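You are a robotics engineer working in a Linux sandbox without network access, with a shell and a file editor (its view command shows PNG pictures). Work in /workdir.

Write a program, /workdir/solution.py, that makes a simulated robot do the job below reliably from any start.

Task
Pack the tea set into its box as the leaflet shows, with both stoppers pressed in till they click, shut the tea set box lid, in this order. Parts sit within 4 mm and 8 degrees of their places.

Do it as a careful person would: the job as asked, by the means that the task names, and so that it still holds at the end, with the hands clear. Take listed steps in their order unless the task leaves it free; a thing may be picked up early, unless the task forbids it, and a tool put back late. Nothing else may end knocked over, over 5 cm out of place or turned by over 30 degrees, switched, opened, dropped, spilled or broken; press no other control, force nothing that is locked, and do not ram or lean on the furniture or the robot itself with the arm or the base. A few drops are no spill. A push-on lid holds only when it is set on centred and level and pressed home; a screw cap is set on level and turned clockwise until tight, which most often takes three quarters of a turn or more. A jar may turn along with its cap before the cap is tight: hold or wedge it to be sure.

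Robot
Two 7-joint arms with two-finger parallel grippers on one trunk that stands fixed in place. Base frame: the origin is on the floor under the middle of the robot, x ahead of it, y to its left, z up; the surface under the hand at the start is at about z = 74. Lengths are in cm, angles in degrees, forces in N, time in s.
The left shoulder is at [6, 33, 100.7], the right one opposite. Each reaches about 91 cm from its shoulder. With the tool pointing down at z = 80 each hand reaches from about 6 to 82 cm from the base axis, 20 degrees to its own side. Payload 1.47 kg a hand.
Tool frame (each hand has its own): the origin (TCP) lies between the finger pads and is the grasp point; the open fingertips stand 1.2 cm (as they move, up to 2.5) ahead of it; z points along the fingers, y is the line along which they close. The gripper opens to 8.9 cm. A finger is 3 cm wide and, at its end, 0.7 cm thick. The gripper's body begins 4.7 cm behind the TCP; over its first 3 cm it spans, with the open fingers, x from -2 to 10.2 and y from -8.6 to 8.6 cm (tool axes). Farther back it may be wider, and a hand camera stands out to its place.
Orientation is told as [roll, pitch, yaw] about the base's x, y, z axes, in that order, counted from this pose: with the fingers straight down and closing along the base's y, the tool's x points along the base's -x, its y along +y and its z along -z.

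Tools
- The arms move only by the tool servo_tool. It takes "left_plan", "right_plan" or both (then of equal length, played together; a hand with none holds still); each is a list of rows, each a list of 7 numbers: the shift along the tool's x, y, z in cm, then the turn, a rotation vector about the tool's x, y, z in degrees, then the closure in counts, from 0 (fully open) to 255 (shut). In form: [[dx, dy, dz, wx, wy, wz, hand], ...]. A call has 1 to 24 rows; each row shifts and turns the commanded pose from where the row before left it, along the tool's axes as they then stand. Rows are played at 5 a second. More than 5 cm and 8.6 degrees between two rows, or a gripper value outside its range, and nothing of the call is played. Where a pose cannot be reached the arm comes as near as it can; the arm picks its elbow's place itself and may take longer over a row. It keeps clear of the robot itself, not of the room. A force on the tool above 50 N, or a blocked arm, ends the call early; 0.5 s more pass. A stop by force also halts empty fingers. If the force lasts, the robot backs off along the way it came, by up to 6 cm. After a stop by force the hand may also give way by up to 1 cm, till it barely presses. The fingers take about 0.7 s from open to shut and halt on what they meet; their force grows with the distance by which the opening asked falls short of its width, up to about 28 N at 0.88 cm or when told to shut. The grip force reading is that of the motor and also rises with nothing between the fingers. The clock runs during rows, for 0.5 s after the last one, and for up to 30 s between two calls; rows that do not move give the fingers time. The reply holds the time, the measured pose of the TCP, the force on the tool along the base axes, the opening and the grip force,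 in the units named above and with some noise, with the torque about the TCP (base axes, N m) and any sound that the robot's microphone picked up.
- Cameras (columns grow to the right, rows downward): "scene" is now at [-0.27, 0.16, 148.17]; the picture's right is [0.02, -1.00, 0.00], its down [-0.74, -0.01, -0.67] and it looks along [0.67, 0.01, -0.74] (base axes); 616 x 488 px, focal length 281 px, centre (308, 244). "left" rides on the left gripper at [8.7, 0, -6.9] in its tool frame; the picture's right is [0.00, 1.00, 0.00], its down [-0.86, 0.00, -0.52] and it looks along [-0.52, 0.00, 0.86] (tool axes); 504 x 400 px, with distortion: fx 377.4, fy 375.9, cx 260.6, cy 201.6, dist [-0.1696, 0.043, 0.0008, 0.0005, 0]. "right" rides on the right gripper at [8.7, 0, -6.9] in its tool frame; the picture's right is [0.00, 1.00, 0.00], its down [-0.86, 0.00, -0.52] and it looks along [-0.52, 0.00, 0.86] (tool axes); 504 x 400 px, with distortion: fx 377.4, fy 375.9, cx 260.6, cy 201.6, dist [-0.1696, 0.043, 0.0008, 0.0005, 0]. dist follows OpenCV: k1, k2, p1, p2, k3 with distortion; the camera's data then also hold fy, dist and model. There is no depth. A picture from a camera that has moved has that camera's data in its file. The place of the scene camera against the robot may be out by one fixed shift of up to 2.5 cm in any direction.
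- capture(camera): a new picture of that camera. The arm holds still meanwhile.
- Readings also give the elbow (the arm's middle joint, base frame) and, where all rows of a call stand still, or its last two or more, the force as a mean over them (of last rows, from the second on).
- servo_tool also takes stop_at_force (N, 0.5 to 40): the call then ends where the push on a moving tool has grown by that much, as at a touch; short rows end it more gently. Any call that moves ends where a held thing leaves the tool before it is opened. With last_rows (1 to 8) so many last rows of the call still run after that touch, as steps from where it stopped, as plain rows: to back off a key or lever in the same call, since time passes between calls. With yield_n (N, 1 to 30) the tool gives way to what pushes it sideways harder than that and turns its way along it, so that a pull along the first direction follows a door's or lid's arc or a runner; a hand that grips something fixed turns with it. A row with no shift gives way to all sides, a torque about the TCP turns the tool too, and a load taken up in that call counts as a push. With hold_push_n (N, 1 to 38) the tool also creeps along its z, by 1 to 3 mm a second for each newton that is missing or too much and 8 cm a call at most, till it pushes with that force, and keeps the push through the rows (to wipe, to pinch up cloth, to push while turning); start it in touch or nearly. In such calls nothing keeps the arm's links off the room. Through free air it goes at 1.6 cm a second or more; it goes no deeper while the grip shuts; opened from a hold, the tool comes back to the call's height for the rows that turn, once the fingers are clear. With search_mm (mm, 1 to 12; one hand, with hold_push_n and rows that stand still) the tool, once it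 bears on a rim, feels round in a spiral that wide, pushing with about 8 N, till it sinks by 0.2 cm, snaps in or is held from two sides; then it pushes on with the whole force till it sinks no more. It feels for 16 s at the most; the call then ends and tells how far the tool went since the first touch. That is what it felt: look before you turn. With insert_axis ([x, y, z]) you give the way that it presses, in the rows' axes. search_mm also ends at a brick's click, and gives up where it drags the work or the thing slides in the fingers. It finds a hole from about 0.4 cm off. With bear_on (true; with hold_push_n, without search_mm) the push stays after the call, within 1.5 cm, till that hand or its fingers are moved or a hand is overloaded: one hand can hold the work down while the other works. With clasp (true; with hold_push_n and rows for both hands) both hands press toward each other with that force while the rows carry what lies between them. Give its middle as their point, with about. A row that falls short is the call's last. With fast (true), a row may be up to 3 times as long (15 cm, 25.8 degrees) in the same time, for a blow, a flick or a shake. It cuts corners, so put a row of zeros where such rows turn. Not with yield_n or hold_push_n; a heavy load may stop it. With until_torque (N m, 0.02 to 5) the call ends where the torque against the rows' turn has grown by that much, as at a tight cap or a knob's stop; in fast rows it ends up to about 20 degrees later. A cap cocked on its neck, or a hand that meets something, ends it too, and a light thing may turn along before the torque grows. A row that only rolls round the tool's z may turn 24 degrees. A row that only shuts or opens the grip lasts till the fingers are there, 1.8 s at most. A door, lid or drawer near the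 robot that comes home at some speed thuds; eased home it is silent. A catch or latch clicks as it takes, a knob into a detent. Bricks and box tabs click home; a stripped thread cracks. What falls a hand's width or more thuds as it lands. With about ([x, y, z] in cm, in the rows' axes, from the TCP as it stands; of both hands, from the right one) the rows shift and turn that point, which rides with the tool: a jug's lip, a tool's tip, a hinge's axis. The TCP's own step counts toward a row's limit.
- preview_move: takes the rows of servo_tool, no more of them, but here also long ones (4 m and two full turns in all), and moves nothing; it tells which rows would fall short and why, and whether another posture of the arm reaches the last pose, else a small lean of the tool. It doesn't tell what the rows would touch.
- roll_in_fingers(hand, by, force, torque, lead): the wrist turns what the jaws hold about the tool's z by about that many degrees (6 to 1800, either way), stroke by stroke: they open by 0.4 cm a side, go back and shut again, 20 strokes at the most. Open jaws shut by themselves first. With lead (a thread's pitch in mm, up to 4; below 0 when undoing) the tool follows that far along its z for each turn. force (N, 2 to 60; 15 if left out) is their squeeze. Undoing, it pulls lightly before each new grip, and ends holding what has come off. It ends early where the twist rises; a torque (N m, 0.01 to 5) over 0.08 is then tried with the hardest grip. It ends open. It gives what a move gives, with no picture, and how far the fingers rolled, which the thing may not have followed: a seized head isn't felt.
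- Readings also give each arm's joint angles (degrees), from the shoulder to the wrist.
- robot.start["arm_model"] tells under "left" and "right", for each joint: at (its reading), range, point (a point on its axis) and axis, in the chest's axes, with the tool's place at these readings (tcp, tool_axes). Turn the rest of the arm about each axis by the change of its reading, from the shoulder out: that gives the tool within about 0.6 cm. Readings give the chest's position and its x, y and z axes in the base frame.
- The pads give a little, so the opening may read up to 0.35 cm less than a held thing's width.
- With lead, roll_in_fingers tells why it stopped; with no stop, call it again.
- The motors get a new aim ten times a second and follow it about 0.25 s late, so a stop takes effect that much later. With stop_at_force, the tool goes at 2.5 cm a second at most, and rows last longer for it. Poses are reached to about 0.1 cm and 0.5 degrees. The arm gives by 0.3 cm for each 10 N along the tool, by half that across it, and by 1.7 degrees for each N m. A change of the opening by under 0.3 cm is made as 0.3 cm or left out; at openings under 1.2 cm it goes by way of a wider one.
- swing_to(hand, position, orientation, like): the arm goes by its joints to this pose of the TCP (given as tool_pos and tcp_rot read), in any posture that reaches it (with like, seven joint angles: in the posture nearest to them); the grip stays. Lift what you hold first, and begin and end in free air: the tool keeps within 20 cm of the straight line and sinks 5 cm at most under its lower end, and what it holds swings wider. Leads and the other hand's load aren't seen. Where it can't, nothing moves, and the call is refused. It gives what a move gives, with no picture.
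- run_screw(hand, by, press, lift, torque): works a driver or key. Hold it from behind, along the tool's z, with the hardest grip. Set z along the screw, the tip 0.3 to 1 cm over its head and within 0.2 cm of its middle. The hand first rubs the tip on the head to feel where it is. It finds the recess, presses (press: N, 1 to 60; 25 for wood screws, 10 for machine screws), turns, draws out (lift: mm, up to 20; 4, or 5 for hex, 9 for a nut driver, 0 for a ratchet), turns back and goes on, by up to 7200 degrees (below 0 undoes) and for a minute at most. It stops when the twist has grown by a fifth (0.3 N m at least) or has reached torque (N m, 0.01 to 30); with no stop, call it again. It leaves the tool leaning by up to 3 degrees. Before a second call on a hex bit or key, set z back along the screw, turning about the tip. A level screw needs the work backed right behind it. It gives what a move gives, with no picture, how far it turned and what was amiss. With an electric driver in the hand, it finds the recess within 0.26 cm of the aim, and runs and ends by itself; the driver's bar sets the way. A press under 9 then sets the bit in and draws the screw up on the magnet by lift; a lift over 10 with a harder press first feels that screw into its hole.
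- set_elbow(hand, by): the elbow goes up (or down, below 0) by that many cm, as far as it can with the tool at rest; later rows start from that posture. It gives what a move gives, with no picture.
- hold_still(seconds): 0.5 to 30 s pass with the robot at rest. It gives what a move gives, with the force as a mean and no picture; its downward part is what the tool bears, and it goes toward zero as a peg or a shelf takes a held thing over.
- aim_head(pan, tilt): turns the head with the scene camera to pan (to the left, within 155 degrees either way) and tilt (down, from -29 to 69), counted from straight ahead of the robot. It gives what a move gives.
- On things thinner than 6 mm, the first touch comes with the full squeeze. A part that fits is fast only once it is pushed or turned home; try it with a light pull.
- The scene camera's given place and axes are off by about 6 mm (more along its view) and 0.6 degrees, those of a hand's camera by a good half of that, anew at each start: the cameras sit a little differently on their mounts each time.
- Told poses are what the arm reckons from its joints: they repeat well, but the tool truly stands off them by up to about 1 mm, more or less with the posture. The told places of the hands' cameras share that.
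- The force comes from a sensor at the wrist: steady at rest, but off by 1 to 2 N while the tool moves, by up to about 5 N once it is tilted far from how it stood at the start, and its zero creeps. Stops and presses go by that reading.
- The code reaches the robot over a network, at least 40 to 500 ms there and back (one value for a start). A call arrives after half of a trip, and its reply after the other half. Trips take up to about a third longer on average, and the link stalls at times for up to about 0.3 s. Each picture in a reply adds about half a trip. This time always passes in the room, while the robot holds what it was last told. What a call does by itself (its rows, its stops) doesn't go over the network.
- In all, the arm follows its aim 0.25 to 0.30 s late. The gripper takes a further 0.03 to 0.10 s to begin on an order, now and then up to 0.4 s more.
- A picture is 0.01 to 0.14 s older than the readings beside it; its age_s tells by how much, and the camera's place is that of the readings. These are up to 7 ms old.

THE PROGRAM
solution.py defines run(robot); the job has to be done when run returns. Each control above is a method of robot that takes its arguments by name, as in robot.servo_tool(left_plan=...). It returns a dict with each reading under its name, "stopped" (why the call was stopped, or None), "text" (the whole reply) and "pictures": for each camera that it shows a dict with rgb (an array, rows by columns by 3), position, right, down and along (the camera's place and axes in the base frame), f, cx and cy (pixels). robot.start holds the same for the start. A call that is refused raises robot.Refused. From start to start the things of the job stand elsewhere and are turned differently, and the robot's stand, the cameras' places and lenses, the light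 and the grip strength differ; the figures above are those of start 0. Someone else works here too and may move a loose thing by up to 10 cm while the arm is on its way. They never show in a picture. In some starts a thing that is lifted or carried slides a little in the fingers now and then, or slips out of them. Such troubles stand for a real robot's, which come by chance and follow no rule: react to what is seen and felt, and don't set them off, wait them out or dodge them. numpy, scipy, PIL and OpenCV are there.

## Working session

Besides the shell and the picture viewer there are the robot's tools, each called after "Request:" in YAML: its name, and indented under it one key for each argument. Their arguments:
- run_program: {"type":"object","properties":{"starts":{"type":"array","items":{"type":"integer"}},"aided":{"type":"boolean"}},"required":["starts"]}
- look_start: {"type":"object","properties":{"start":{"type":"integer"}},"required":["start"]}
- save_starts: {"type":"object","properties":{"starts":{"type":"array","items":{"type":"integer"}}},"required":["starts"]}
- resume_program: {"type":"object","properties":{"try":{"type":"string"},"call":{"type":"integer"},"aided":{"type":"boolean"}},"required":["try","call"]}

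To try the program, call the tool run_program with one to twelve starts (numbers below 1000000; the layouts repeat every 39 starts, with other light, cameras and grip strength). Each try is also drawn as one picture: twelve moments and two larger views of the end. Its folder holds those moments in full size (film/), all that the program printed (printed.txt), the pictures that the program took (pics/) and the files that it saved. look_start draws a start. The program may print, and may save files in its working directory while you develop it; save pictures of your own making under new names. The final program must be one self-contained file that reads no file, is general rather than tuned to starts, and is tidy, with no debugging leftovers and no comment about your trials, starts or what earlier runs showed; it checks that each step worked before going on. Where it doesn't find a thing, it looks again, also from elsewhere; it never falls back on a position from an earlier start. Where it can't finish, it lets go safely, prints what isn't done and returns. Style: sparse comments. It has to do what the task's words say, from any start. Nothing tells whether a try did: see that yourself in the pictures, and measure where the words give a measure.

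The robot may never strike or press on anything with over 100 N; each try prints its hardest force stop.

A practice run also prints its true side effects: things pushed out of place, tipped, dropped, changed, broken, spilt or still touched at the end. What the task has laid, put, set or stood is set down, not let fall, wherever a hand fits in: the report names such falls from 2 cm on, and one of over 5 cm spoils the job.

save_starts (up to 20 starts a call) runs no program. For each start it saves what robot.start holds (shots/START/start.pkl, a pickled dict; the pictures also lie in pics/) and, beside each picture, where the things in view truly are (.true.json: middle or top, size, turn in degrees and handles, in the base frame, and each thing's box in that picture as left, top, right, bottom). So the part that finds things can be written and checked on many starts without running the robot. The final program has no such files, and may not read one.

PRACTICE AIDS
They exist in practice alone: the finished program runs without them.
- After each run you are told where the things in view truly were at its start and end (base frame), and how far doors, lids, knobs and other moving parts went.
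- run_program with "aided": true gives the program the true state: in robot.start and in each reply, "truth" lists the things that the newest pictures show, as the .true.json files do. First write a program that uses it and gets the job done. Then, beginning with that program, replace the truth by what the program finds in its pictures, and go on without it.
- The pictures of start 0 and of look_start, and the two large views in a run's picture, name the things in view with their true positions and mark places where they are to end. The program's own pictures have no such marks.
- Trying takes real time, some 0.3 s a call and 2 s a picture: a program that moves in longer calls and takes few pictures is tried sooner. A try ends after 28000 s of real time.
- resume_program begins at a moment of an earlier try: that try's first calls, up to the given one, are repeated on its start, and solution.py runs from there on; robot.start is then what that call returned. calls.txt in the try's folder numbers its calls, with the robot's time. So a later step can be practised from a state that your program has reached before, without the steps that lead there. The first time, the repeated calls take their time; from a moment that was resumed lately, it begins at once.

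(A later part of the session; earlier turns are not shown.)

Request:
run_program:
  starts: [15,3,7,8]
  aided: true

```text
start 15: the program ran to its end; ended at 153 s after 72 calls; force stops 0; side effects: none; picture: runs/023_start15/film.png
truly, at the start (base frame, cm): tea set box middle [71.9, 11.3, 75.8], turned 1.0 degrees; celadon pot middle [60.8, 35.7, 76.4], turned 95.0 degrees; celadon pot lid middle [46.4, 14.5, 75.4], turned -75.0 degrees; celadon pitcher middle [41.0, -35.7, 76.6], turned -74.0 degrees; celadon strainer middle [62.1, -34.7, 75.2], turned 93.0 degrees; small caddy middle [44.4, 37.3, 76.5], turned 51.0 degrees; small caddy middle [59.8, -45.4, 76.5], turned -51.0 degrees; celadon cup middle [36.7, 8.9, 75.5], turned 135.0 degrees; celadon cup middle [35.7, 40.5, 75.5], turned -112.0 degrees; celadon cup middle [34.6, 32.7, 75.5], turned -9.0 degrees; celadon cup middle [49.6, -6.3, 75.5], turned -54.0 degrees; celadon cup middle [45.4, -24.7, 75.5], turned 138.0 degrees; celadon cup middle [36.9, -25.1, 75.5], turned 81.0 degrees; clay lid rest middle [34.3, -17.2, 75.3], turned -112.0 degrees; bamboo scoop middle [68.7, -11.2, 74.7], turned 43.0 degrees; caddy stopper middle [42.9, 21.4, 75.1], turned -24.0 degrees
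truly, at the end (base frame, cm): tea set box middle [72.0, 11.1, 75.8], turned 1.0 degrees; celadon pot middle [60.8, 35.7, 76.4], turned 95.0 degrees; celadon pot lid middle [46.4, 14.5, 75.4], turned -75.0 degrees; celadon pitcher middle [41.0, -35.7, 76.6], turned -74.0 degrees; celadon strainer middle [62.1, -34.7, 75.2], turned 93.0 degrees; small caddy middle [44.4, 37.3, 76.5], turned 51.0 degrees; small caddy middle [59.8, -45.4, 76.5], turned -51.0 degrees; celadon cup middle [36.7, 8.9, 75.5], turned 135.0 degrees; celadon cup middle [35.7, 40.5, 75.5], turned -112.0 degrees; celadon cup middle [34.6, 32.7, 75.5], turned -9.0 degrees; celadon cup middle [49.6, -6.3, 75.5], turned -54.0 degrees; celadon cup middle [45.4, -24.7, 75.5], turned 138.0 degrees; celadon cup middle [36.9, -25.1, 75.5], turned 81.0 degrees; clay tea pet middle [72.3, 30.3, 75.4], turned 22.0 degrees; clay lid rest middle [34.3, -17.2, 75.3], turned -112.0 degrees; bamboo scoop middle [68.7, -11.2, 74.7], turned 43.0 degrees
calls 72 pics 24 cpu 7

start 3: the program ran to its end; ended at 148 s after 75 calls; force stops 0; side effects: none; picture: runs/023_start3/film.png
truly, at the start (base frame, cm): tea set box middle [70.0, 4.5, 75.8], turned -94.0 degrees; celadon pot middle [86.0, 35.2, 76.4], turned -88.0 degrees; celadon pot lid middle [68.9, 29.1, 75.4], turned -174.0 degrees; celadon pitcher middle [72.2, -20.6, 76.6], turned 83.0 degrees; celadon strainer middle [78.0, -40.3, 75.2], turned -128.0 degrees; small caddy middle [74.1, 38.5, 76.5], turned -108.0 degrees; small caddy middle [51.4, -30.0, 76.5], turned -132.0 degrees; celadon cup middle [51.5, 43.2, 75.5], turned 24.0 degrees; celadon cup middle [75.5, 30.0, 75.5], turned 177.0 degrees; celadon cup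 middle [48.0, 27.4, 75.5], turned 100.0 degrees; celadon cup middle [55.6, -20.2, 75.5], turned 75.0 degrees; celadon cup middle [73.2, -29.4, 75.5], turned -53.0 degrees; celadon cup middle [61.8, -34.0, 75.5], turned 179.0 degrees; clay tea pet middle [64.6, 42.2, 75.4], turned 24.0 degrees; clay lid rest middle [52.8, -40.8, 75.3], turned 54.0 degrees; bamboo scoop middle [81.9, -28.5, 74.7], turned -92.0 degrees
truly, at the end (base frame, cm): tea set box middle [69.9, 4.6, 75.8], turned -94.0 degrees; celadon pot middle [86.0, 35.2, 76.4], turned -88.0 degrees; celadon pot lid middle [68.9, 29.1, 75.4], turned -174.0 degrees; celadon pitcher middle [72.2, -20.6, 76.6], turned 83.0 degrees; celadon strainer middle [78.0, -40.3, 75.2], turned -128.0 degrees; small caddy middle [74.1, 38.5, 76.5], turned -108.0 degrees; small caddy middle [51.4, -30.0, 76.5], turned -132.0 degrees; celadon cup middle [51.5, 43.2, 75.5], turned 24.0 degrees; celadon cup middle [75.5, 30.0, 75.5], turned 177.0 degrees; celadon cup middle [48.0, 27.4, 75.5], turned 100.0 degrees; celadon cup middle [55.6, -20.2, 75.5], turned 75.0 degrees; celadon cup middle [73.2, -29.4, 75.5], turned -53.0 degrees; celadon cup middle [61.8, -34.0, 75.5], turned 179.0 degrees; clay tea pet middle [64.6, 42.2, 75.4], turned 24.0 degrees; clay lid rest middle [52.8, -40.8, 75.3], turned 54.0 degrees; bamboo scoop middle [81.9, -28.5, 74.7], turned -92.0 degrees
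calls 75 pics 24 cpu 8

start 7: the program ran to its end; ended at 143 s after 67 calls; force stops 0; side effects: none; picture: runs/023_start7/film.png
truly, at the start (base frame, cm): tea set box middle [59.7, 6.1, 75.8], turned 91.0 degrees; celadon pot middle [69.4, 42.2, 76.4], turned -11.0 degrees; celadon pot lid middle [75.6, 30.9, 75.4], turned 167.0 degrees; celadon pitcher middle [35.6, -24.4, 76.6], turned 148.0 degrees; celadon strainer middle [59.1, -37.9, 75.2], turned -33.0 degrees; small caddy middle [49.3, 34.6, 76.5], turned 104.0 degrees; small caddy middle [43.4, -15.3, 76.5], turned -174.0 degrees; celadon cup middle [40.4, 6.0, 75.5], turned -168.0 degrees; celadon cup middle [58.5, 33.1, 75.5], turned -167.0 degrees; celadon cup middle [41.2, 25.4, 75.5], turned 102.0 degrees; celadon cup middle [52.4, -27.2, 75.5], turned 15.0 degrees; celadon cup middle [39.9, -35.3, 75.5], turned -172.0 degrees; celadon cup middle [33.9, -6.1, 75.5], turned -100.0 degrees; clay tea pet middle [45.5, 43.6, 75.4], turned -136.0 degrees; clay lid rest middle [33.0, -37.9, 75.3], turned 139.0 degrees; bamboo scoop middle [66.3, -18.4, 74.7], turned 171.0 degrees
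truly, at the end (base frame, cm): tea set box middle [59.8, 6.1, 75.8], turned 91.0 degrees; celadon pot middle [69.4, 42.2, 76.4], turned -11.0 degrees; celadon pot lid middle [75.6, 30.9, 75.4], turned 167.0 degrees; celadon pitcher middle [35.6, -24.4, 76.6], turned 148.0 degrees; celadon strainer middle [59.1, -37.9, 75.2], turned -33.0 degrees; small caddy middle [49.3, 34.6, 76.5], turned 104.0 degrees; small caddy middle [43.4, -15.3, 76.5], turned -174.0 degrees; celadon cup middle [40.4, 6.0, 75.5], turned -168.0 degrees; celadon cup middle [58.5, 33.1, 75.5], turned -167.0 degrees; celadon cup middle [41.2, 25.4, 75.5], turned 102.0 degrees; celadon cup middle [52.4, -27.2, 75.5], turned 15.0 degrees; celadon cup middle [39.9, -35.3, 75.5], turned -172.0 degrees; celadon cup middle [33.9, -6.1, 75.5], turned -100.0 degrees; clay tea pet middle [45.5, 43.6, 75.4], turned -136.0 degrees; clay lid rest middle [33.0, -37.9, 75.3], turned 139.0 degrees; bamboo scoop middle [66.3, -18.4, 74.7], turned 171.0 degrees
calls 67 pics 24 cpu 7

start 8: the program ran to its end; ended at 143 s after 74 calls; force stops 0; side effects: none; picture: runs/023_start8/film.png
truly, at the start (base frame, cm): tea set box middle [61.1, -1.0, 75.8], turned 6.0 degrees; celadon pot middle [56.9, 33.2, 76.4], turned -99.0 degrees; celadon pitcher middle [63.9, -21.7, 76.6], turned 15.0 degrees; celadon strainer middle [34.8, -33.1, 75.2], turned 40.0 degrees; small caddy middle [47.4, 31.4, 76.5], turned -106.0 degrees; small caddy middle [32.4, -21.9, 76.5], turned 118.0 degrees; celadon cup middle [41.0, 19.6, 75.5], turned 104.0 degrees; celadon cup middle [37.5, 33.1, 75.5], turned 85.0 degrees; celadon cup middle [30.0, 16.5, 75.5], turned 128.0 degrees; celadon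 cup middle [43.8, -23.3, 75.5], turned 97.0 degrees; celadon cup middle [44.8, -34.2, 75.5], turned 16.0 degrees; celadon cup middle [35.6, -13.0, 75.5], turned 103.0 degrees; clay tea pet middle [30.6, 31.1, 75.4], turned -88.0 degrees; clay lid rest middle [55.3, -32.8, 75.3], turned -55.0 degrees; bamboo scoop middle [62.9, -43.2, 74.7], turned -73.0 degrees; caddy stopper middle [50.4, 22.7, 75.1], turned -5.0 degrees
truly, at the end (base frame, cm): tea set box middle [61.0, -1.1, 75.8], turned 6.0 degrees; celadon pot middle [56.9, 33.2, 76.4], turned -99.0 degrees; celadon pot lid middle [64.9, 18.9, 75.4], turned 172.0 degrees; celadon pitcher middle [63.9, -21.7, 76.6], turned 15.0 degrees; celadon strainer middle [34.8, -33.1, 75.2], turned 40.0 degrees; small caddy middle [47.4, 31.4, 76.5], turned -106.0 degrees; small caddy middle [32.4, -21.9, 76.5], turned 118.0 degrees; celadon cup middle [41.0, 19.6, 75.5], turned 104.0 degrees; celadon cup middle [37.5, 33.1, 75.5], turned 85.0 degrees; celadon cup middle [30.0, 16.5, 75.5], turned 128.0 degrees; celadon cup middle [43.8, -23.3, 75.5], turned 97.0 degrees; celadon cup middle [44.8, -34.2, 75.5], turned 16.0 degrees; celadon cup middle [35.6, -13.0, 75.5], turned 103.0 degrees; clay tea pet middle [30.6, 31.1, 75.4], turned -88.0 degrees; clay lid rest middle [55.3, -32.8, 75.3], turned -55.0 degrees; bamboo scoop middle [62.9, -43.2, 74.7], turned -73.0 degrees
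calls 74 pics 24 cpu 7
```

```bash
cd /workdir/dev; for s in 15 3 8; do echo == $s; grep 'lid\|follow\|^[0-9]* [0-9]* [lr]  ' ../runs/023_start$s/trace.txt | grep -v 'PIC\|travel\|note' | sed 's/J \[[^]]*\]//' | cut -c1-170; done | head -70; cat > /tmp/q.py <<'E'
from pics import *
ims=[]
for s in (15,8):
    P=pics(f'023_start{s}')
    for i,p in enumerate(P[11:]):
        if p['side']=='scene': continue
        c=Canvas(p,1);v=mkview(p);L=lid_frame(p['box'],p['angle'])
        c.dots(v.project(apply(L,np.r_[outline(rectangle(-HALF_X,HALF_X,0,22.4,0),1)[:,0],outline(rectangle(-HALF_X,HALF_X,0,22.4,4.5),1)[:,0],[TAB]])),(0,255,0))
        ims.append(cv2.resize(c.out(f'{s} #{i+11} {p["angle"]}'),None,fx=.62,fy=.62,interpolation=cv2.INTER_AREA))
sheet(ims,6)
E
./py /tmp/q.py
```

```text
== 15
29 62 l take_lid>align>line 3 [ 71.48  33.68 102.8 ] [ 0.2 64.  91.3] F [0.2 0.3 0.1] o 4.76 0.0  M [ 0.01  0.01 -0.03] 
30 64 l take_lid>line 7 [ 71.51  31.41 101.74] [ 0.2 64.  91.3] F [-0.1  0.5  0. ] o 4.76 0.0  M [-0.03  0.    0.01] 
31 65 l take_lid>grip 1 [ 71.52  31.43 101.75] [ 0.1 64.  91.3] F [-0.4  0.4  0.1] o 3.21 11.1  M [-0.04  0.05  0.14] 
38 80 l swing_lid 12 [ 71.79  15.34 101.27] [ 0.  63.9 91.1] F [-0.6  1.1 -2. ] o 3.21 11.5  M [ 0.02 -0.08  0.19] 
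40 82 l let_lid_go>grip 1 [ 71.8   15.3  101.38] [ 0.  63.9 91.1] F [-0.2  0.6  0.3] o 4.76 0.1  M [ 0.   -0.02  0.03] 
41 84 l let_lid_go>line 6 [ 71.76  18.89 103.17] [ 0.  63.9 91.1] F [-0.4  0.2  0.2] o 4.8 0.0  M [ 0.01 -0.02  0.05] 
43 109 r  0 [ 27.99 -48.   111.95] [ -0.1  10.1 170.2] F [0.  0.1 0. ] o 8.88 0.0  M [-0.01  0.    0.02] 
50 119 r take_lid>align>line 3 [ 71.87   9.77 101.14] [  0.2  63.9 -89. ] F [ 0.1  0.  -0.1] o 4.84 0.0  M [0.01 0.02 0.05] 
51 119 r take_lid>align 1 [ 71.88   9.74 101.1 ] [  0.1  63.9 -89.1] F [ 0.4  0.2 -0.2] o 4.84 0.0  M [0.01 0.04 0.07] 
52 120 r take_lid>align>line 2 [ 71.89   9.74 101.19] [  0.1  63.9 -88.6] F [ 0.4  0.  -0.2] o 4.84 0.1  M [0.02 0.04 0.07] 
53 121 r take_lid>align 1 [ 71.88   9.76 101.21] [  0.1  63.9 -88.6] F [ 0.1 -0.1 -0.1] o 4.84 0.1  M [0.02 0.03 0.04] 
54 123 r take_lid>line 6 [ 71.91  11.99 100.1 ] [  0.   64.4 -89.3] F [ 0.2 -0.1  0.3] o 4.84 0.0  M [-0.04  0.02  0.04] 
55 124 r take_lid>grip 1 [ 71.89  11.95 100.03] [  0.   64.4 -89.2] F [ 0.5 -0.1  0.4] o 3.21 11.2  M [-0.02  0.02  0.23] 
57 126 r  6 [72.    5.66 96.28] [  0.1  63.9 -89. ] F [-1.3  0.3  0. ] o 3.21 13.8  M [-0.01  0.02 -0.11] 
58 128 r  6 [72.09  0.4  90.04] [  0.2  64.  -89. ] F [0.4 2.3 0.1] o 3.21 14.1  M [0.   0.03 0.11] 
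59 130 r  6 [72.13 -2.03 84.38] [  0.1  64.  -89. ] F [0.6 2.4 0.1] o 3.21 13.6  M [-0.01 -0.08  0.16] 
60 132 r swing_lid 8 [72.18 -2.95 79.07] [  0.3  64.6 -88.8] F [-5.1 -1.7  7.8] o 3.21 13.9  M [0.22 0.1  0.16] 
68 148 r let_lid_go>grip 1 [72.24 -2.96 79.01] [  0.4  64.5 -88.6] F [0.1 0.  0.2] o 4.76 0.1  M [-0.03  0.02  0.03] 
69 149 r let_lid_go>line 6 [72.3 -6.5 80.6] [  0.4  64.5 -88.6] F [0.2 0.3 0. ] o 4.76 0.0  M [-0.01  0.03  0.05] 
== 3
31 60 l take_lid>align>line 3 [ 85.07   3.36 102.84] [  0.   63.9 175.7] F [-3.  -0.6  0.3] o 4.8 0.0  M [ 0.07 -0.14  0.12] 
32 60 l take_lid>align 1 [ 85.07   3.37 102.82] [  0.   63.9 175.6] F [-3.2 -0.6  0.4] o 4.8 0.1  M [ 0.07 -0.14  0.12] 
33 62 l take_lid>align>line 2 [ 85.19   3.38 102.81] [  0.   63.9 175.6] F [-3.3 -0.1  0.4] o 4.8 0.1  M [ 0.03 -0.16  0.05] 
34 62 l take_lid>align 1 [ 85.19   3.38 102.82] [  0.   63.9 175.6] F [-3.3  0.1  0.4] o 4.8 0.1  M [ 0.02 -0.15  0.03] 
35 64 l take_lid>line 6 [ 87.34   3.25 101.7 ] [  0.   64.3 176.2] F [-3.2 -0.5  0.6] o 4.8 0.0  M [ 0.06 -0.11  0.11] 
36 65 l take_lid>grip 1 [ 87.34   3.24 101.7 ] [  0.   64.4 176.2] F [-3.4 -1.   0.8] o 3.2 13.4  M [ 0.09 -0.08  0.34] 
41 75 l swing_lid 12 [ 71.48   4.31 101.48] [  0.1  56.3 176.4] F [-2.9  0.2  1.3] o 3.2 14.0  M [ 0.03 -0.17  0.03] 
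43 76 l let_lid_go>grip 1 [ 71.49   4.31 101.48] [  0.1  56.3 176.4] F [-2.9 -0.6  0.5] o 4.77 0.0  M [ 0.08 -0.18  0.12] 
44 78 l let_lid_go>line 6 [ 68.1    4.39 103.6 ] [  0.2  56.4 176.9] F [-2.8 -0.4  0.1] o 4.77 0.0  M [ 0.06 -0.21  0.08] 
46 104 r  0 [ 28.01 -47.97 111.96] [ -0.1  10.  170. ] F [-0.1  0.   0.4] o 8.9 0.1  M [-0.01  0.01  0.01] 
55 116 r take_lid>align>line 3 [ 68.96   4.53 102.26] [ -0.2  48.1 175.5] F [-0.3  0.6  1.2] o 4.8 0.0  M [-0.09  0.14  0.  ] 
56 117 r take_lid>align 1 [ 68.97   4.54 102.27] [ -0.2  48.1 175.5] F [-0.6  0.4  1.1] o 4.8 0.0  M [-0.07  0.09  0.01] 
57 118 r take_lid>align>line 2 [ 68.97   4.54 102.28] [ -0.2  48.1 175.5] F [-0.3  0.8  1.2] o 4.8 0.0  M [-0.12  0.13 -0.03] 
58 120 r take_lid>line 7 [ 70.91   4.47 100.56] [ -0.2  48.1 175.5] F [-0.5  0.5  1.1] o 4.8 0.0  M [-0.08  0.1   0.  ] 
59 121 r take_lid>grip 1 [ 70.88   4.47 100.64] [  0.1  47.7 175.7] F [-0.6  0.7  1.2] o 3.2 13.4  M [-0.03  0.16 -0.15] 
61 124 r  6 [64.6   4.9  96.81] [  0.3  47.8 175.8] F [ 1.7 -0.6  1.3] o 3.2 13.7  M [-0.06  0.15 -0.03] 
62 126 r  6 [59.2   5.4  90.71] [  0.1  47.9 175.8] F [1.2 0.7 1.5] o 3.2 14.2  M [-0.04  0.15 -0.1 ] 
63 128 r  6 [56.6   5.62 85.12] [  0.1  48.2 175.8] F [-2.2  1.9  1.8] o 3.2 13.7  M [-0.01 -0.12  0.01] 
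64 130 r swing_lid 8 [55.86  5.58 80.  ] [  0.3  45.  176. ] F [-6.4 -2.9 12.9] o 3.2 14.2  M [-0.23 -0.16  0.  ] heard: thud 
70 141 r let_lid_go>grip 1 [56.    5.51 79.93] [  0.3  44.1 176. ] F [-0.3  0.3  1.3] o 4.77 0.0  M [-0.06  0.12  0.02] 
71 142 r let_lid_go>line 5 [53.34  5.64 82.12] [ -0.3  43.1 175.6] F [-0.3  0.3  0.7] o 4.77 0.1  M [-0.07  0.06  0.02] 
== 8
28 57 l take_lid>align>line 3 [ 58.94  19.26 104.21] [-0.2 27.8 96.2] F [0.  0.5 0.8] o 4.75 0.0  M [-0.01  0.02  0.  ] 
29 58 l take_lid>align 1 [ 58.94  19.27 104.2 ] [-0.1 27.8 96.2] F [0.4 0.3 0.8] o 4.75 0.1  M [ 0.01  0.06 -0.01] 
30 59 l take_lid>align>line 2 [ 58.83  19.29 104.18] [ 0.  28.3 96.3] F [0.  0.4 0.3] o 4.75 0.1  M [-0.03  0.01  0.  ] 
31 60 l take_lid>align 1 [ 58.84  19.28 104.2 ] [-0.1 28.3 96.3] F [ 0.2  0.6 -0.2] o 4.75 0.1  M [-0.1   0.03 -0.01] 
32 62 l take_lid>line 7 [ 59.07  18.05 101.91] [ 0.1 27.8 96.2] F [0.1 0.3 0.4] o 4.75 0.2  M [-0.01  0.02  0.  ] 
33 64 l take_lid>grip 1 [ 59.06  18.07 101.92] [ 0.1 27.8 96.2] F [-1.   0.3  1.6] o 3.2 13.6  M [ 0.02  0.15 -0.06] 
40 76 l swing_lid 12 [ 60.84   2.13 101.58] [ 0.1 27.9 96.1] F [ 2.7  1.2 -0.4] o 3.2 14.6  M [0.07 0.   0.06] 
42 77 l let_lid_go>grip 1 [ 60.75   2.07 101.59] [ 0.2 28.  96.1] F [0.1 0.2 0.1] o 4.75 0.0  M [-0.01  0.02  0.  ] 
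43 79 l let_lid_go>line 5 [ 60.55   3.9  105.06] [ 0.2 28.  96.1] F [0.2 0.3 0.5] o 4.75 0.0  M [ 0.    0.04 -0.01] 
45 104 r  0 [ 27.99 -48.   111.99] [ -0.1  10.1 169.9] F [-0.4  0.4  0.3] o 8.89 0.0  M [-0.06 -0.04 -0.01] 
52 112 r take_lid>align>line 3 [ 61.17  -1.8  102.5 ] [  0.1  43.8 -83.8] F [ 0.5 -1.   1.7] o 4.82 0.0  M [-0.06  0.03  0.04] 
53 113 r take_lid>align 1 [ 61.17  -1.83 102.51] [  0.1  43.8 -83.8] F [ 0.6 -1.   1.7] o 4.82 0.1  M [-0.07  0.04  0.05] 
54 114 r take_lid>align>line 2 [ 61.29  -1.85 102.51] [  0.2  44.3 -83.2] F [ 0.6 -0.9  1.8] o 4.82 0.0  M [-0.09  0.04  0.05] 
55 115 r take_lid>align 1 [ 61.3   -1.86 102.51] [  0.3  44.3 -83.2] F [ 0.5 -0.9  1.7] o 4.82 0.1  M [-0.07  0.03  0.04] 
56 117 r take_lid>line 7 [ 61.    -0.1  100.72] [ -0.6  43.9 -84.3] F [ 0.6 -1.   1.6] o 4.82 0.1  M [-0.06  0.05  0.06] 
57 118 r take_lid>grip 1 [ 61.03  -0.12 100.74] [ -0.5  43.9 -84.2] F [ 1.3 -0.9  1.9] o 3.2 13.6  M [-0.07  0.16  0.21] 
59 120 r  6 [61.65 -6.44 96.98] [ -0.5  43.9 -84.3] F [ 2.4 -0.6  1.6] o 3.2 13.4  M [-0.07  0.14  0.17] 
60 122 r  6 [ 62.13 -11.77  90.82] [ -0.4  43.8 -84.2] F [-1.9 -1.7  1.7] o 3.2 13.7  M [-0.05 -0.02  0.08] 
61 124 r  6 [ 62.44 -14.17  85.17] [ -0.3  44.2 -84.2] F [1.1 0.  1.7] o 3.2 13.8  M [ 0.1  -0.03  0.03] 
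62 126 r swing_lid 8 [ 62.52 -15.06  79.78] [ -0.3  40.5 -84.2] F [-0.2 -2.2  8. ] o 3.2 13.9  M [ 0.15  0.02 -0.03] heard: thud 
70 139 r let_lid_go>grip 1 [ 62.52 -15.05  79.77] [ -0.2  40.3 -84.1] F [ 0.4 -0.7  1.6] o 4.75 0.1  M [-0.08  0.03  0.04] 
71 140 r let_lid_go>line 5 [ 62.58 -17.66  82.81] [ -0.2  40.3 -84.1] F [ 0.4 -0.8  1.5] o 4.75 0.0  M [-0.05  0.03  0.03] 
```

View /workdir/dev/v.png

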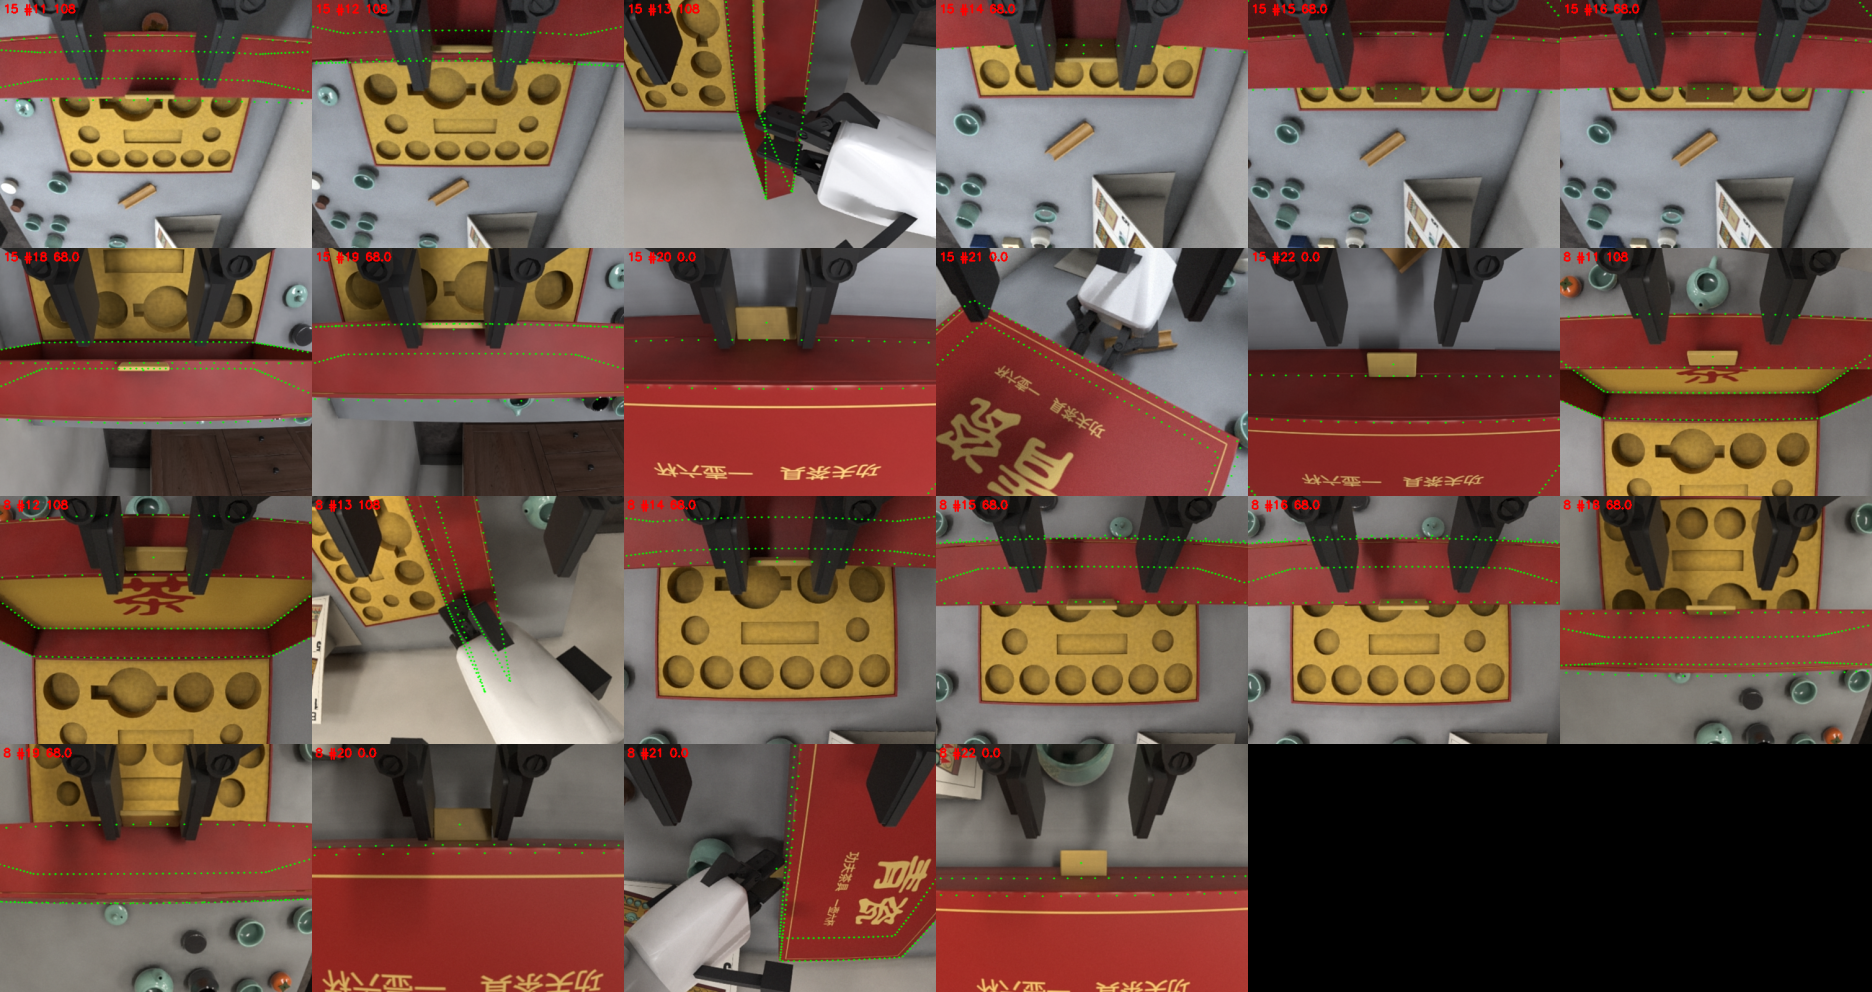

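```bash
cd /workdir/dev; cat > /tmp/e.py <<'E'
from ed import *
sub(A,"WALL_EDGES = ","LID_EDGES = np.concatenate([outline([(x, 2 * HALF_Y + 0.02, z) for x in (-9, 9)], 0.4, False) for z in (-0.02, LID_DEPTH + 0.02)])\nWALL_EDGES = ")
cut(D,"def find_box(view):","def find_table",'''def box_mask(view):
    """The patch of the picture that has the box's red and yellow."""
    tone = view.tone
    mask = ((tone[..., 0] < -0.45) | (tone[..., 1] > 0.5)) & (tone[..., 2] > 3.4)
    labels, count = ndimage.label(ndimage.binary_opening(mask, iterations=2))
    yellow = np.bincount(labels[tone[..., 1] > 0.6], minlength=count + 2)[1:]
    red = np.bincount(labels[tone[..., 0] < -0.6], minlength=count + 2)[1:]
    return ndimage.binary_fill_holes(labels == np.minimum(10 * yellow, red).argmax() + 1)


def box_match(view, mask, box, angle):
    drawn = np.zeros(mask.shape, np.uint8)
    for corners in box_corners(box, angle):
        view.paint(corners, drawn)
    return np.count_nonzero(mask & drawn) / max(np.count_nonzero(mask | drawn), 1)


def find_box(view):
    """The pose at which the open box best covers its patch of the picture, and how well."""
    mask = box_mask(view)
    if not mask.any():
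        return frame(), 0.0
    middle = view.point_at(np.argwhere(mask).mean(0)[::-1], TABLE + 8)[0]

    def mismatch(x):
        return -box_match(view, mask, frame((x[0], x[1], TABLE), x[2]), LID_OPEN)

    seeds = [np.array([middle[0] + 7 * sin(a), middle[1] - 7 * cos(a), a]) for a in range(0, 360, 30)]
    best = min((minimize(mismatch, x, method='Nelder-Mead',
                         options=dict(initial_simplex=x + np.diag([4, 4, 12, 0])[:, :3], xatol=0.1, fatol=0.002))
                for x in seeds), key=lambda result: result.fun)
    return frame((*best.x[:2], TABLE), best.x[2]), -best.fun


''')
cut(G,"    def look_from_head","    def prepare",'''    def look_from_head(self):
        picture = self.robot.capture(camera='scene')['pictures']['scene']
        scene = View(picture, np.median(View(picture).tone[..., :2], (0, 1)))
        scene.pose = frame(self.head_error) @ scene.told
        return scene

    def spot_box(self):
        """Find the open box with the head's camera, which is turned if it has to be."""
        for aim in (None, (0, 45), (25, 45), (-25, 45), (0, 30)):
            if aim:
                self.robot.aim_head(pan=aim[0], tilt=aim[1])
            scene = self.look_from_head()
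            box, match = find_box(scene)
            if match > 0.75:
                return scene, box
        raise Mishap('the open box was not found')

''')
sub(G,"scene, box = self.look_from_head()","scene, box = self.spot_box()")
sub(G,"            scene.pose = frame(self.world.box[:3, 3] - box[:3, 3]) @ scene.told\n","            self.head_error = self.world.box[:3, 3] - box[:3, 3]\n            scene.pose = frame(self.head_error) @ scene.told\n")
sub(G,"        self.planner = Planner(self.world, self.arms)\n","        self.planner = Planner(self.world, self.arms)\n        self.head_error, self.origins = np.zeros(3), {}\n")
cut(G,"    def sight_lid","    def let_lid_go",'''    def sight_lid(self, arm):
        """Measure where the front of the lid is. Tells whether it was seen."""
        world, lid = self.world, lid_frame(self.world.box, self.world.angle)
        spread = (0, 0.3, 0, 0.2 if world.angle == LID_OPEN else 3, 0, 0)
        seen, agree = fit(self.look(arm), lambda _: LID_EDGES, lid, spread, (0.9, 0.5, 0.25, 0.12), axes=world.box)
        if agree > 0.4:
            world.set_box(frame((seen - lid)[:3, 3]) @ world.box)
            world.angle += twist(inverse(lid) @ seen)[3]
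        return agree > 0.4

    def check_lid(self):
        """See from the head at which of its resting angles the lid stands."""
        for arm in self.arms:
            self.park(arm)
        scene = self.look_from_head()
        mask = box_mask(scene)
        self.world.angle = max((0, LID_POISED, LID_OPEN), key=lambda angle: box_match(scene, mask, self.world.box, angle))
        self.world.lid_in_doubt = False

    def take_lid(self, move):
        arm, world = move.arm, self.world
        self.travel(arm, backed_off(move.state(world.box, world.angle), HOVER), TAB_GAPE)
        self.sight_lid(arm)
        state = move.state(world.box, world.angle)
        arm.align(backed_off(state, 2.5))
        if not arm.line(state, 0.5, stop_at_force=4):
            arm.grip(TAB_WIDTH - 0.4)
        if abs(arm.read('opening') - TAB_WIDTH) > 0.2:
            self.lose_lid(arm, 'the fingers missed the tab of the lid')

    def swing_lid(self, move):
        world, arm, end = self.world, move.arm, move.angles[-1]
        angles = np.linspace(world.angle, np.clip(end, 4, LID_OPEN - 2), 2 + int(abs(end - world.angle) / 4))[1:]
        stopped = arm.follow(tool_frame([move.state(world.box, angle) for angle in angles]))
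        world.angle = end
        if stopped or abs(arm.read('opening') - TAB_WIDTH) > 0.2:
            self.lose_lid(arm, f'the lid got away from the hand: {stopped}')
        self.planner.holds = {arm: arm.balls(arm.posture)}
        if end == 0:
            arm.follow(tool_frame([move.state(world.box, angle) for angle in np.linspace(3.6, -1.2, 20)]), stop_at_force=3)

    def lose_lid(self, arm, reason):
        self.world.lid_in_doubt = True
        self.let_lid_go(arm)
        raise Mishap(reason)

''')
sub(G,"            if self.world.angle in (0, LID_POISED, LID_OPEN):","            if move.angles[-1] in (0, LID_POISED, LID_OPEN):")
cut(G,"    def shut(self):","    # The whole",'''    def bring_lid_to(self, angle):
        if self.world.lid_in_doubt:
            self.check_lid()
        if abs(self.world.angle - angle) > 6:
            moves = self.planner.lid_moves(self.arms, angle)
            if not moves:
                raise Mishap('no grip on the lid')
            self.lead_lid(moves)
            self.sight_lid(moves[-1].arm)

''')
sub(E,"        self.mirages = []","        self.lid_in_doubt = False\n        self.mirages = []")

cut(G,"    def take(self","    def sight_load",'''    def take(self, part, way):
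        arm, kind, world = way.arm, way.kind, self.world
        arm.align(shifted(way.take, UP * 3))
        if arm.line(way.take, 0.5, stop_at_force=6) and arm.state[2] > way.take[2] + 0.3:
            self.give_way(arm, way.take, f'the fingers met something at the {kind.name}')
        arm.grip(max(kind.width - 1.0, 0))
        width = float(arm.read('opening'))
        if not kind.width - 0.6 < width < kind.width + (0.5 if kind is part.kind else 4):
            if width < arm.opening + 0.2:
                world.mirages.append((part.kind, part.at))
            world.forget(part, 14)
            arm.grip(kind.gape)
            self.give_way(arm, way.take, f'the fingers missed the {kind.name}')
        tool = arm.pose
        across = (part.at - tool[:3, 3]) @ tool[:3, 1] * tool[:3, 1]
        turn = wrap(arm.state[3] - yaw_of(part.pose), 180) if kind is SCOOP else 0
        arm.load = Part(kind, inverse(tool) @ frame(-across) @ part.pose @ frame(turn=turn))
        world.parts.remove(part)
        self.origins[arm] = part, way
        if stopped := arm.line(shifted(way.take, UP * HOVER), 1.0):
            raise Mishap(f'lifting the {kind.name} was stopped: {stopped}')

    def give_way(self, arm, state, reason):
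        self.planner.setbacks.append((arm, state))
        arm.line(shifted(arm.state, UP * (state[2] + HOVER - arm.state[2])))
        raise Mishap(reason)

''')
sub(G,"            raise Mishap(f'the {kind.name} does not go into its place')","            self.give_way(arm, goal, f'the {kind.name} does not go into its place')")
cut(G,"    def sits_well","    def stage",'''    def sits_well(self, view, part):
        kind = part.kind
        self.refit_box(view)
        part.pose, agree = fit_part(view, kind, part.pose, (0.4, 0.4, 0.15, 2, 2, 4 * bool(kind.period)),
                                    (0.5, 0.25, 0.12), marks=True)
        off = inverse(self.world.seat_pose(part.seat)) @ part.pose
        return agree > 0.4 and norm(off[:3, 3]) < 0.4 and lean_of(off) < 6 and abs(yaw_of(off)) < 6

    def carry(self, way):
        try:
            self.go(way.arm, shifted(way.put, UP * HOVER))
        except Mishap:
            if way.arm.holds_load():
                self.planner.setbacks.append((way.arm, way.put))
            raise

    def pack(self, part, seat):
        way = self.reach_for(part, lambda: self.world.seat_pose(seat), self.free_arms(), part.kind)
        self.take(part, way)
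        self.carry(way)
        part, clicked = self.put(way, seat)
        if not self.sits_well(self.look(way.arm), part) or (part.kind in STOPPERS and not clicked):
            print('doubt', part.kind.name, clicked)

''')
sub(G,"        self.go(way.arm, shifted(way.put, UP * HOVER))\n        self.set_down","        self.carry(way)\n        self.set_down")
sub(G,"        part.weight = part.turn_weight = 0\n","        part.weight = part.turn_weight = 0\n        part.trust = 1.0\n")
cut(G,"    def recover",None,'''    def recover(self, arm):
        """Empty the hand: set its part back where it was taken, or look for one that has slipped out."""
        if arm.load is None:
            return
        part, way = self.origins[arm]
        if arm.holds_load():
            with suppress(Mishap):
                self.go(arm, shifted(way.take, UP * HOVER))
                return self.set_down(arm, part, way.take)
        if arm.holds_load():
            arm.line(shifted(arm.state, UP * (way.take[2] - arm.state[2])), 0.5, stop_at_force=3)
            return self.release(arm, replace(part, pose=arm.pose @ arm.load.pose))
        lost, arm.load = replace(part, pose=arm.pose @ arm.load.pose), None
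        arm.line(shifted(arm.state, UP * 5))
        self.seek(lost)

    def seek(self, lost):
        world = self.world
        world.forget(lost, 20)
        for k in range(4):
            options = [(arm, state) for arm in self.free_arms() for state in self.viewpoints(arm, np.tile([*lost.at[:2], TABLE + 2], (200, 1)), 30 - 4 * k) if state[4] < 35]
            if options:
                arm, state = options[len(options) * k // 4]
                self.travel(arm, state, OPEN)
                world.note(self.look(arm))

    def attempt(self, step, *arguments):
        try:
            step(*arguments)
        except (Mishap, self.robot.Refused) as mishap:
            print(f'{mishap}; trying again')
            for arm in self.arms:
                with suppress(Mishap, self.robot.Refused):
                    self.recover(arm)

    def work(self):
        world, tries = self.world, Counter()
        self.prepare()
        self.attempt(self.survey, lambda: not world.missing())
        while True:
            packed = [part.kind for part in world.parts if part.seat]
            todo = [seat for seat in SEATS if not world.filling(seat) and tries[seat] < 5 and seat.host in [None] + packed]
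            if not todo:
                break
            tries[todo[0]] += 1
            self.attempt(self.bring_lid_to, LID_OPEN)
            self.attempt(self.fill, todo[0])
        for _ in range(3):
            self.attempt(self.bring_lid_to, 0)
        for arm in self.arms:
            self.park(arm)


def run(robot):
    Packer(robot).work()
''')
sub(A,"from contextlib import contextmanager","from contextlib import contextmanager, suppress")
sub(T,"_meth(Packer, 'sits_well'","_meth(Packer, 'sight_lid', lambda s, a, r: (r, s.world.angle))\n_meth(Packer, 'seek', lambda s, a, r: (a[0].kind.name, a[0].at, [(t['name'], t['centre'], t.get('tilt')) for t in s.robot.truth if t.get('tilt', 0) > 3 or norm(np.array(t['centre'][:2]) - a[0].at[:2]) < 6]))\n_meth(Packer, 'sits_well'")
sub(T,"_LIMIT = dict(pics=140, prints=6)","_LIMIT = dict(pics=130, prints=8)")
sub('dev/stubs.py',"Packer.sits_well=lambda p,arm,part:bool(p.look(arm))","Packer.sits_well=lambda p,v,part:True")
E
./py /tmp/e.py; cat > /tmp/q.py <<'E'
from pics import *
for s in (15,3,7,8):
    P=pics(f'023_start{s}')
    for i,p in enumerate(P[11:]):
        if p['side']=='scene':
            sc=View(p['pic'],np.median(View(p['pic']).tone[...,:2],(0,1)));m=box_mask(sc);print('scene',p['angle'],[round(box_match(sc,m,p['box'],a),2) for a in (0,68,108)]);continue
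        if p['opening']<4 or p['opening']>5: continue
        v=mkview(p);out=[]
        for da in (0,2,-2):
            v.solids=box_solids(p['box'],p['angle']+da);L=lid_frame(p['box'],p['angle']+da)
            T,ag=fit(v,lambda _:LID_EDGES,L,(0,.3,0,3,0,0),(0.9,.5,.25,.12),axes=p['box']);out.append('%.2f %.1f dy %.2f'%(ag,da+twist(inverse(L)@T)[3],(T-L)[:3,3]@p['box'][:3,1]))
        print(s,i+11,p['angle'],out)
E
./py /tmp/q.py; ./py mock.py 3 12
```

```text
15 11 108 ['0.70 0.1 dy 0.00', '0.58 1.2 dy -0.16', '0.34 -1.9 dy 0.08']
15 15 68.0 ['0.71 0.3 dy 0.01', '0.51 2.0 dy -0.16', '0.50 0.2 dy -0.29']
15 16 68.0 ['0.62 0.3 dy 0.01', '0.56 2.1 dy -0.20', '0.45 0.1 dy -0.24']
scene 68.0 [np.float64(0.59), np.float64(0.73), np.float64(0.49)]
15 18 68.0 ['0.78 0.3 dy -0.40', '0.24 1.4 dy 0.03', '1.00 -1.5 dy 0.01']
15 22 0.0 ['0.76 0.8 dy -0.44', '0.58 3.8 dy -0.97', '0.91 -1.1 dy 0.02']
scene 0.0 [np.float64(0.0), np.float64(0.0), np.float64(0.0)]
3 11 108 ['0.95 -0.1 dy -0.08', '0.95 -0.1 dy -0.09', '0.70 -2.4 dy 0.13']
3 15 68.0 ['0.90 -1.0 dy -0.16', '0.20 1.9 dy -0.02', '0.98 -1.9 dy 0.00']
3 16 68.0 ['0.92 -1.0 dy -0.16', '0.17 2.3 dy 0.01', '1.00 -1.9 dy 0.00']
scene 68.0 [np.float64(0.6), np.float64(0.89), np.float64(0.75)]
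3 18 68.0 ['0.87 -1.2 dy -0.03', '0.00 2.0 dy 0.00', '0.64 -1.7 dy -0.20']
3 22 0.0 ['0.97 -0.7 dy 0.03', '0.88 6.2 dy -0.84', '0.98 -0.8 dy 0.05']
scene 0.0 [np.float64(0.0), np.float64(0.0), np.float64(0.0)]
7 11 108 ['0.74 0.7 dy -0.22', '0.20 1.7 dy 0.16', '0.68 -1.1 dy 0.17']
7 15 68.0 ['0.84 -0.2 dy 0.06', '0.53 3.9 dy -0.64', '0.24 -0.4 dy 0.05']
7 16 68.0 ['0.86 -0.2 dy 0.07', '0.52 4.4 dy -0.80', '0.69 -0.2 dy 0.05']
scene 68.0 [np.float64(0.0), np.float64(0.0), np.float64(0.0)]
7 18 68.0 ['0.72 -1.0 dy 0.29', '0.28 1.0 dy -0.03', '1.00 -1.2 dy 0.02']
7 22 0.0 ['0.61 0.0 dy -0.05', '0.45 3.5 dy -0.77', '0.54 -0.3 dy 0.04']
scene 0.0 [np.float64(0.0), np.float64(0.0), np.float64(0.0)]
8 11 108 ['0.87 -0.5 dy 0.11', '0.87 -0.5 dy 0.10', '0.55 -1.5 dy 0.11']
8 15 68.0 ['0.85 -0.8 dy 0.15', '0.85 -0.8 dy 0.14', '0.61 -0.4 dy -0.37']
8 16 68.0 ['0.83 -0.8 dy 0.15', '0.83 -0.8 dy 0.14', '0.61 -0.4 dy -0.37']
scene 68.0 [np.float64(0.59), np.float64(0.79), np.float64(0.51)]
8 18 68.0 ['0.78 -0.6 dy -0.02', '0.13 1.8 dy 0.02', '0.98 -1.5 dy 0.01']
8 22 0.0 ['0.69 0.3 dy -0.29', '0.70 3.4 dy 0.06', '0.73 0.2 dy -0.28']
scene 0.0 [np.float64(0.83), np.float64(0.7), np.float64(0.5)]
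3 calls 280 pics 65 cpu 28 lid 0  S:pitcher | S:scoop | Ll68 | Lr0
12 calls 260 pics 61 cpu 37 lid 0  S:black caddyx2 | Lr20 | Lr0 | unreached [41. -5. 79. -1. 32.]x2
```

```bash
cd /workdir/dev; cat > /tmp/e.py <<'E'
from ed import *
cut(A,"LID_EDGES = ","WALL_EDGES = ","")
cut(D,"def box_mask","    middle = view",'''def box_coloured(view):
    tone = view.tone
    return ((tone[..., 0] < -0.45) | (tone[..., 1] > 0.5)) & (tone[..., 2] > 3.4)


def box_drawn(view, box, angle):
    drawn = np.zeros(view.covered.shape, np.uint8)
    for corners in box_corners(box, angle):
        view.paint(corners, drawn)
    return drawn > 0


def find_lid(view, box):
    """At which of its resting angles the lid stands."""
    votes = np.where(box_coloured(view), 1, -1)
    return max((0, LID_POISED, LID_OPEN), key=lambda angle: votes[box_drawn(view, box, angle)].sum())


def find_box(view):
    """The pose at which the open box best covers the picture's red and yellow, and how well."""
    labels, count = ndimage.label(ndimage.binary_opening(box_coloured(view), iterations=2))
    yellow = np.bincount(labels[view.tone[..., 1] > 0.6], minlength=count + 2)[1:]
    red = np.bincount(labels[view.tone[..., 0] < -0.6], minlength=count + 2)[1:]
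    mask = ndimage.binary_fill_holes(labels == np.minimum(10 * yellow, red).argmax() + 1)
    if not mask.any():
        return frame(), 0.0
''')
sub(D,"        return -box_match(view, mask, frame((x[0], x[1], TABLE), x[2]), LID_OPEN)","        drawn = box_drawn(view, frame((x[0], x[1], TABLE), x[2]), LID_OPEN)\n        return -np.count_nonzero(mask & drawn) / np.count_nonzero(mask | drawn)")
cut(G,"    def sight_lid","    def take_lid",'''    def check_lid(self):
        for arm in self.arms:
            self.park(arm)
        self.world.angle, self.world.lid_in_doubt = find_lid(self.look_from_head(), self.world.box), False

''')
sub(G,"        self.sight_lid(arm)\n","        self.refit_box(self.look(arm))\n")
sub(G,"            self.sight_lid(moves[-1].arm)\n","            self.check_lid()\n")
sub(G,"linspace(3.6, -1.2, 20)]), stop_at_force=3)\n","""linspace(3.6, -1.6, 22)]), stop_at_force=3)
            if arm.state[2] > move.state(world.box, 2.8)[2]:
                self.lose_lid(arm, 'something keeps the lid from shutting')
""")
sub(T,"_meth(Packer, 'sight_lid', lambda s, a, r: (r, s.world.angle))","_meth(Packer, 'check_lid', lambda s, a, r: s.world.angle)")
sub('dev/stubs.py',"Packer.sight_lid=","Packer.check_lid=")
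E
./py /tmp/e.py; cat > /tmp/q.py <<'E'
from pics import *
for s in (15,3,7,8):
    P=pics(f'023_start{s}')
    for i,p in enumerate(P):
        if p['side']=='scene':
            sc=View(p['pic'],np.median(View(p['pic']).tone[...,:2],(0,1)));print(s,p['angle'],find_lid(sc,P[12]['box']),end=' | ')
import pickle
from data import parts
for n in range(39):
    st=pickle.load(open(f'/workdir/shots/{n}/start.pkl','rb'));p=st['pictures']['scene'];sc=View(p,np.median(View(p).tone[...,:2],(0,1)));b,m=find_box(sc);t=parts(n)[0]
    e=norm(b[:2,3]-t['centre'][:2])
    if m<.8 or e>3: print(n,round(m,2),round(e,1),end='; ')
E
./py /tmp/q.py; ./py mock.py 3 && ./build.sh
```

```text
15 108 108 | 15 68.0 68 | 15 0.0 0 | 3 108 108 | 3 68.0 68 | 3 0.0 0 | 7 108 108 | 7 68.0 68 | 7 0.0 0 | 8 108 108 | 8 68.0 68 | 8 0.0 0 | 9 0.8 2.9; 14 0.8 2.0; 15 0.91 3.6; 31 0.72 2.6; 3 calls 280 pics 67 cpu 29 lid 0  S:pitcher | S:scoop | Ll68 | Lr0
```

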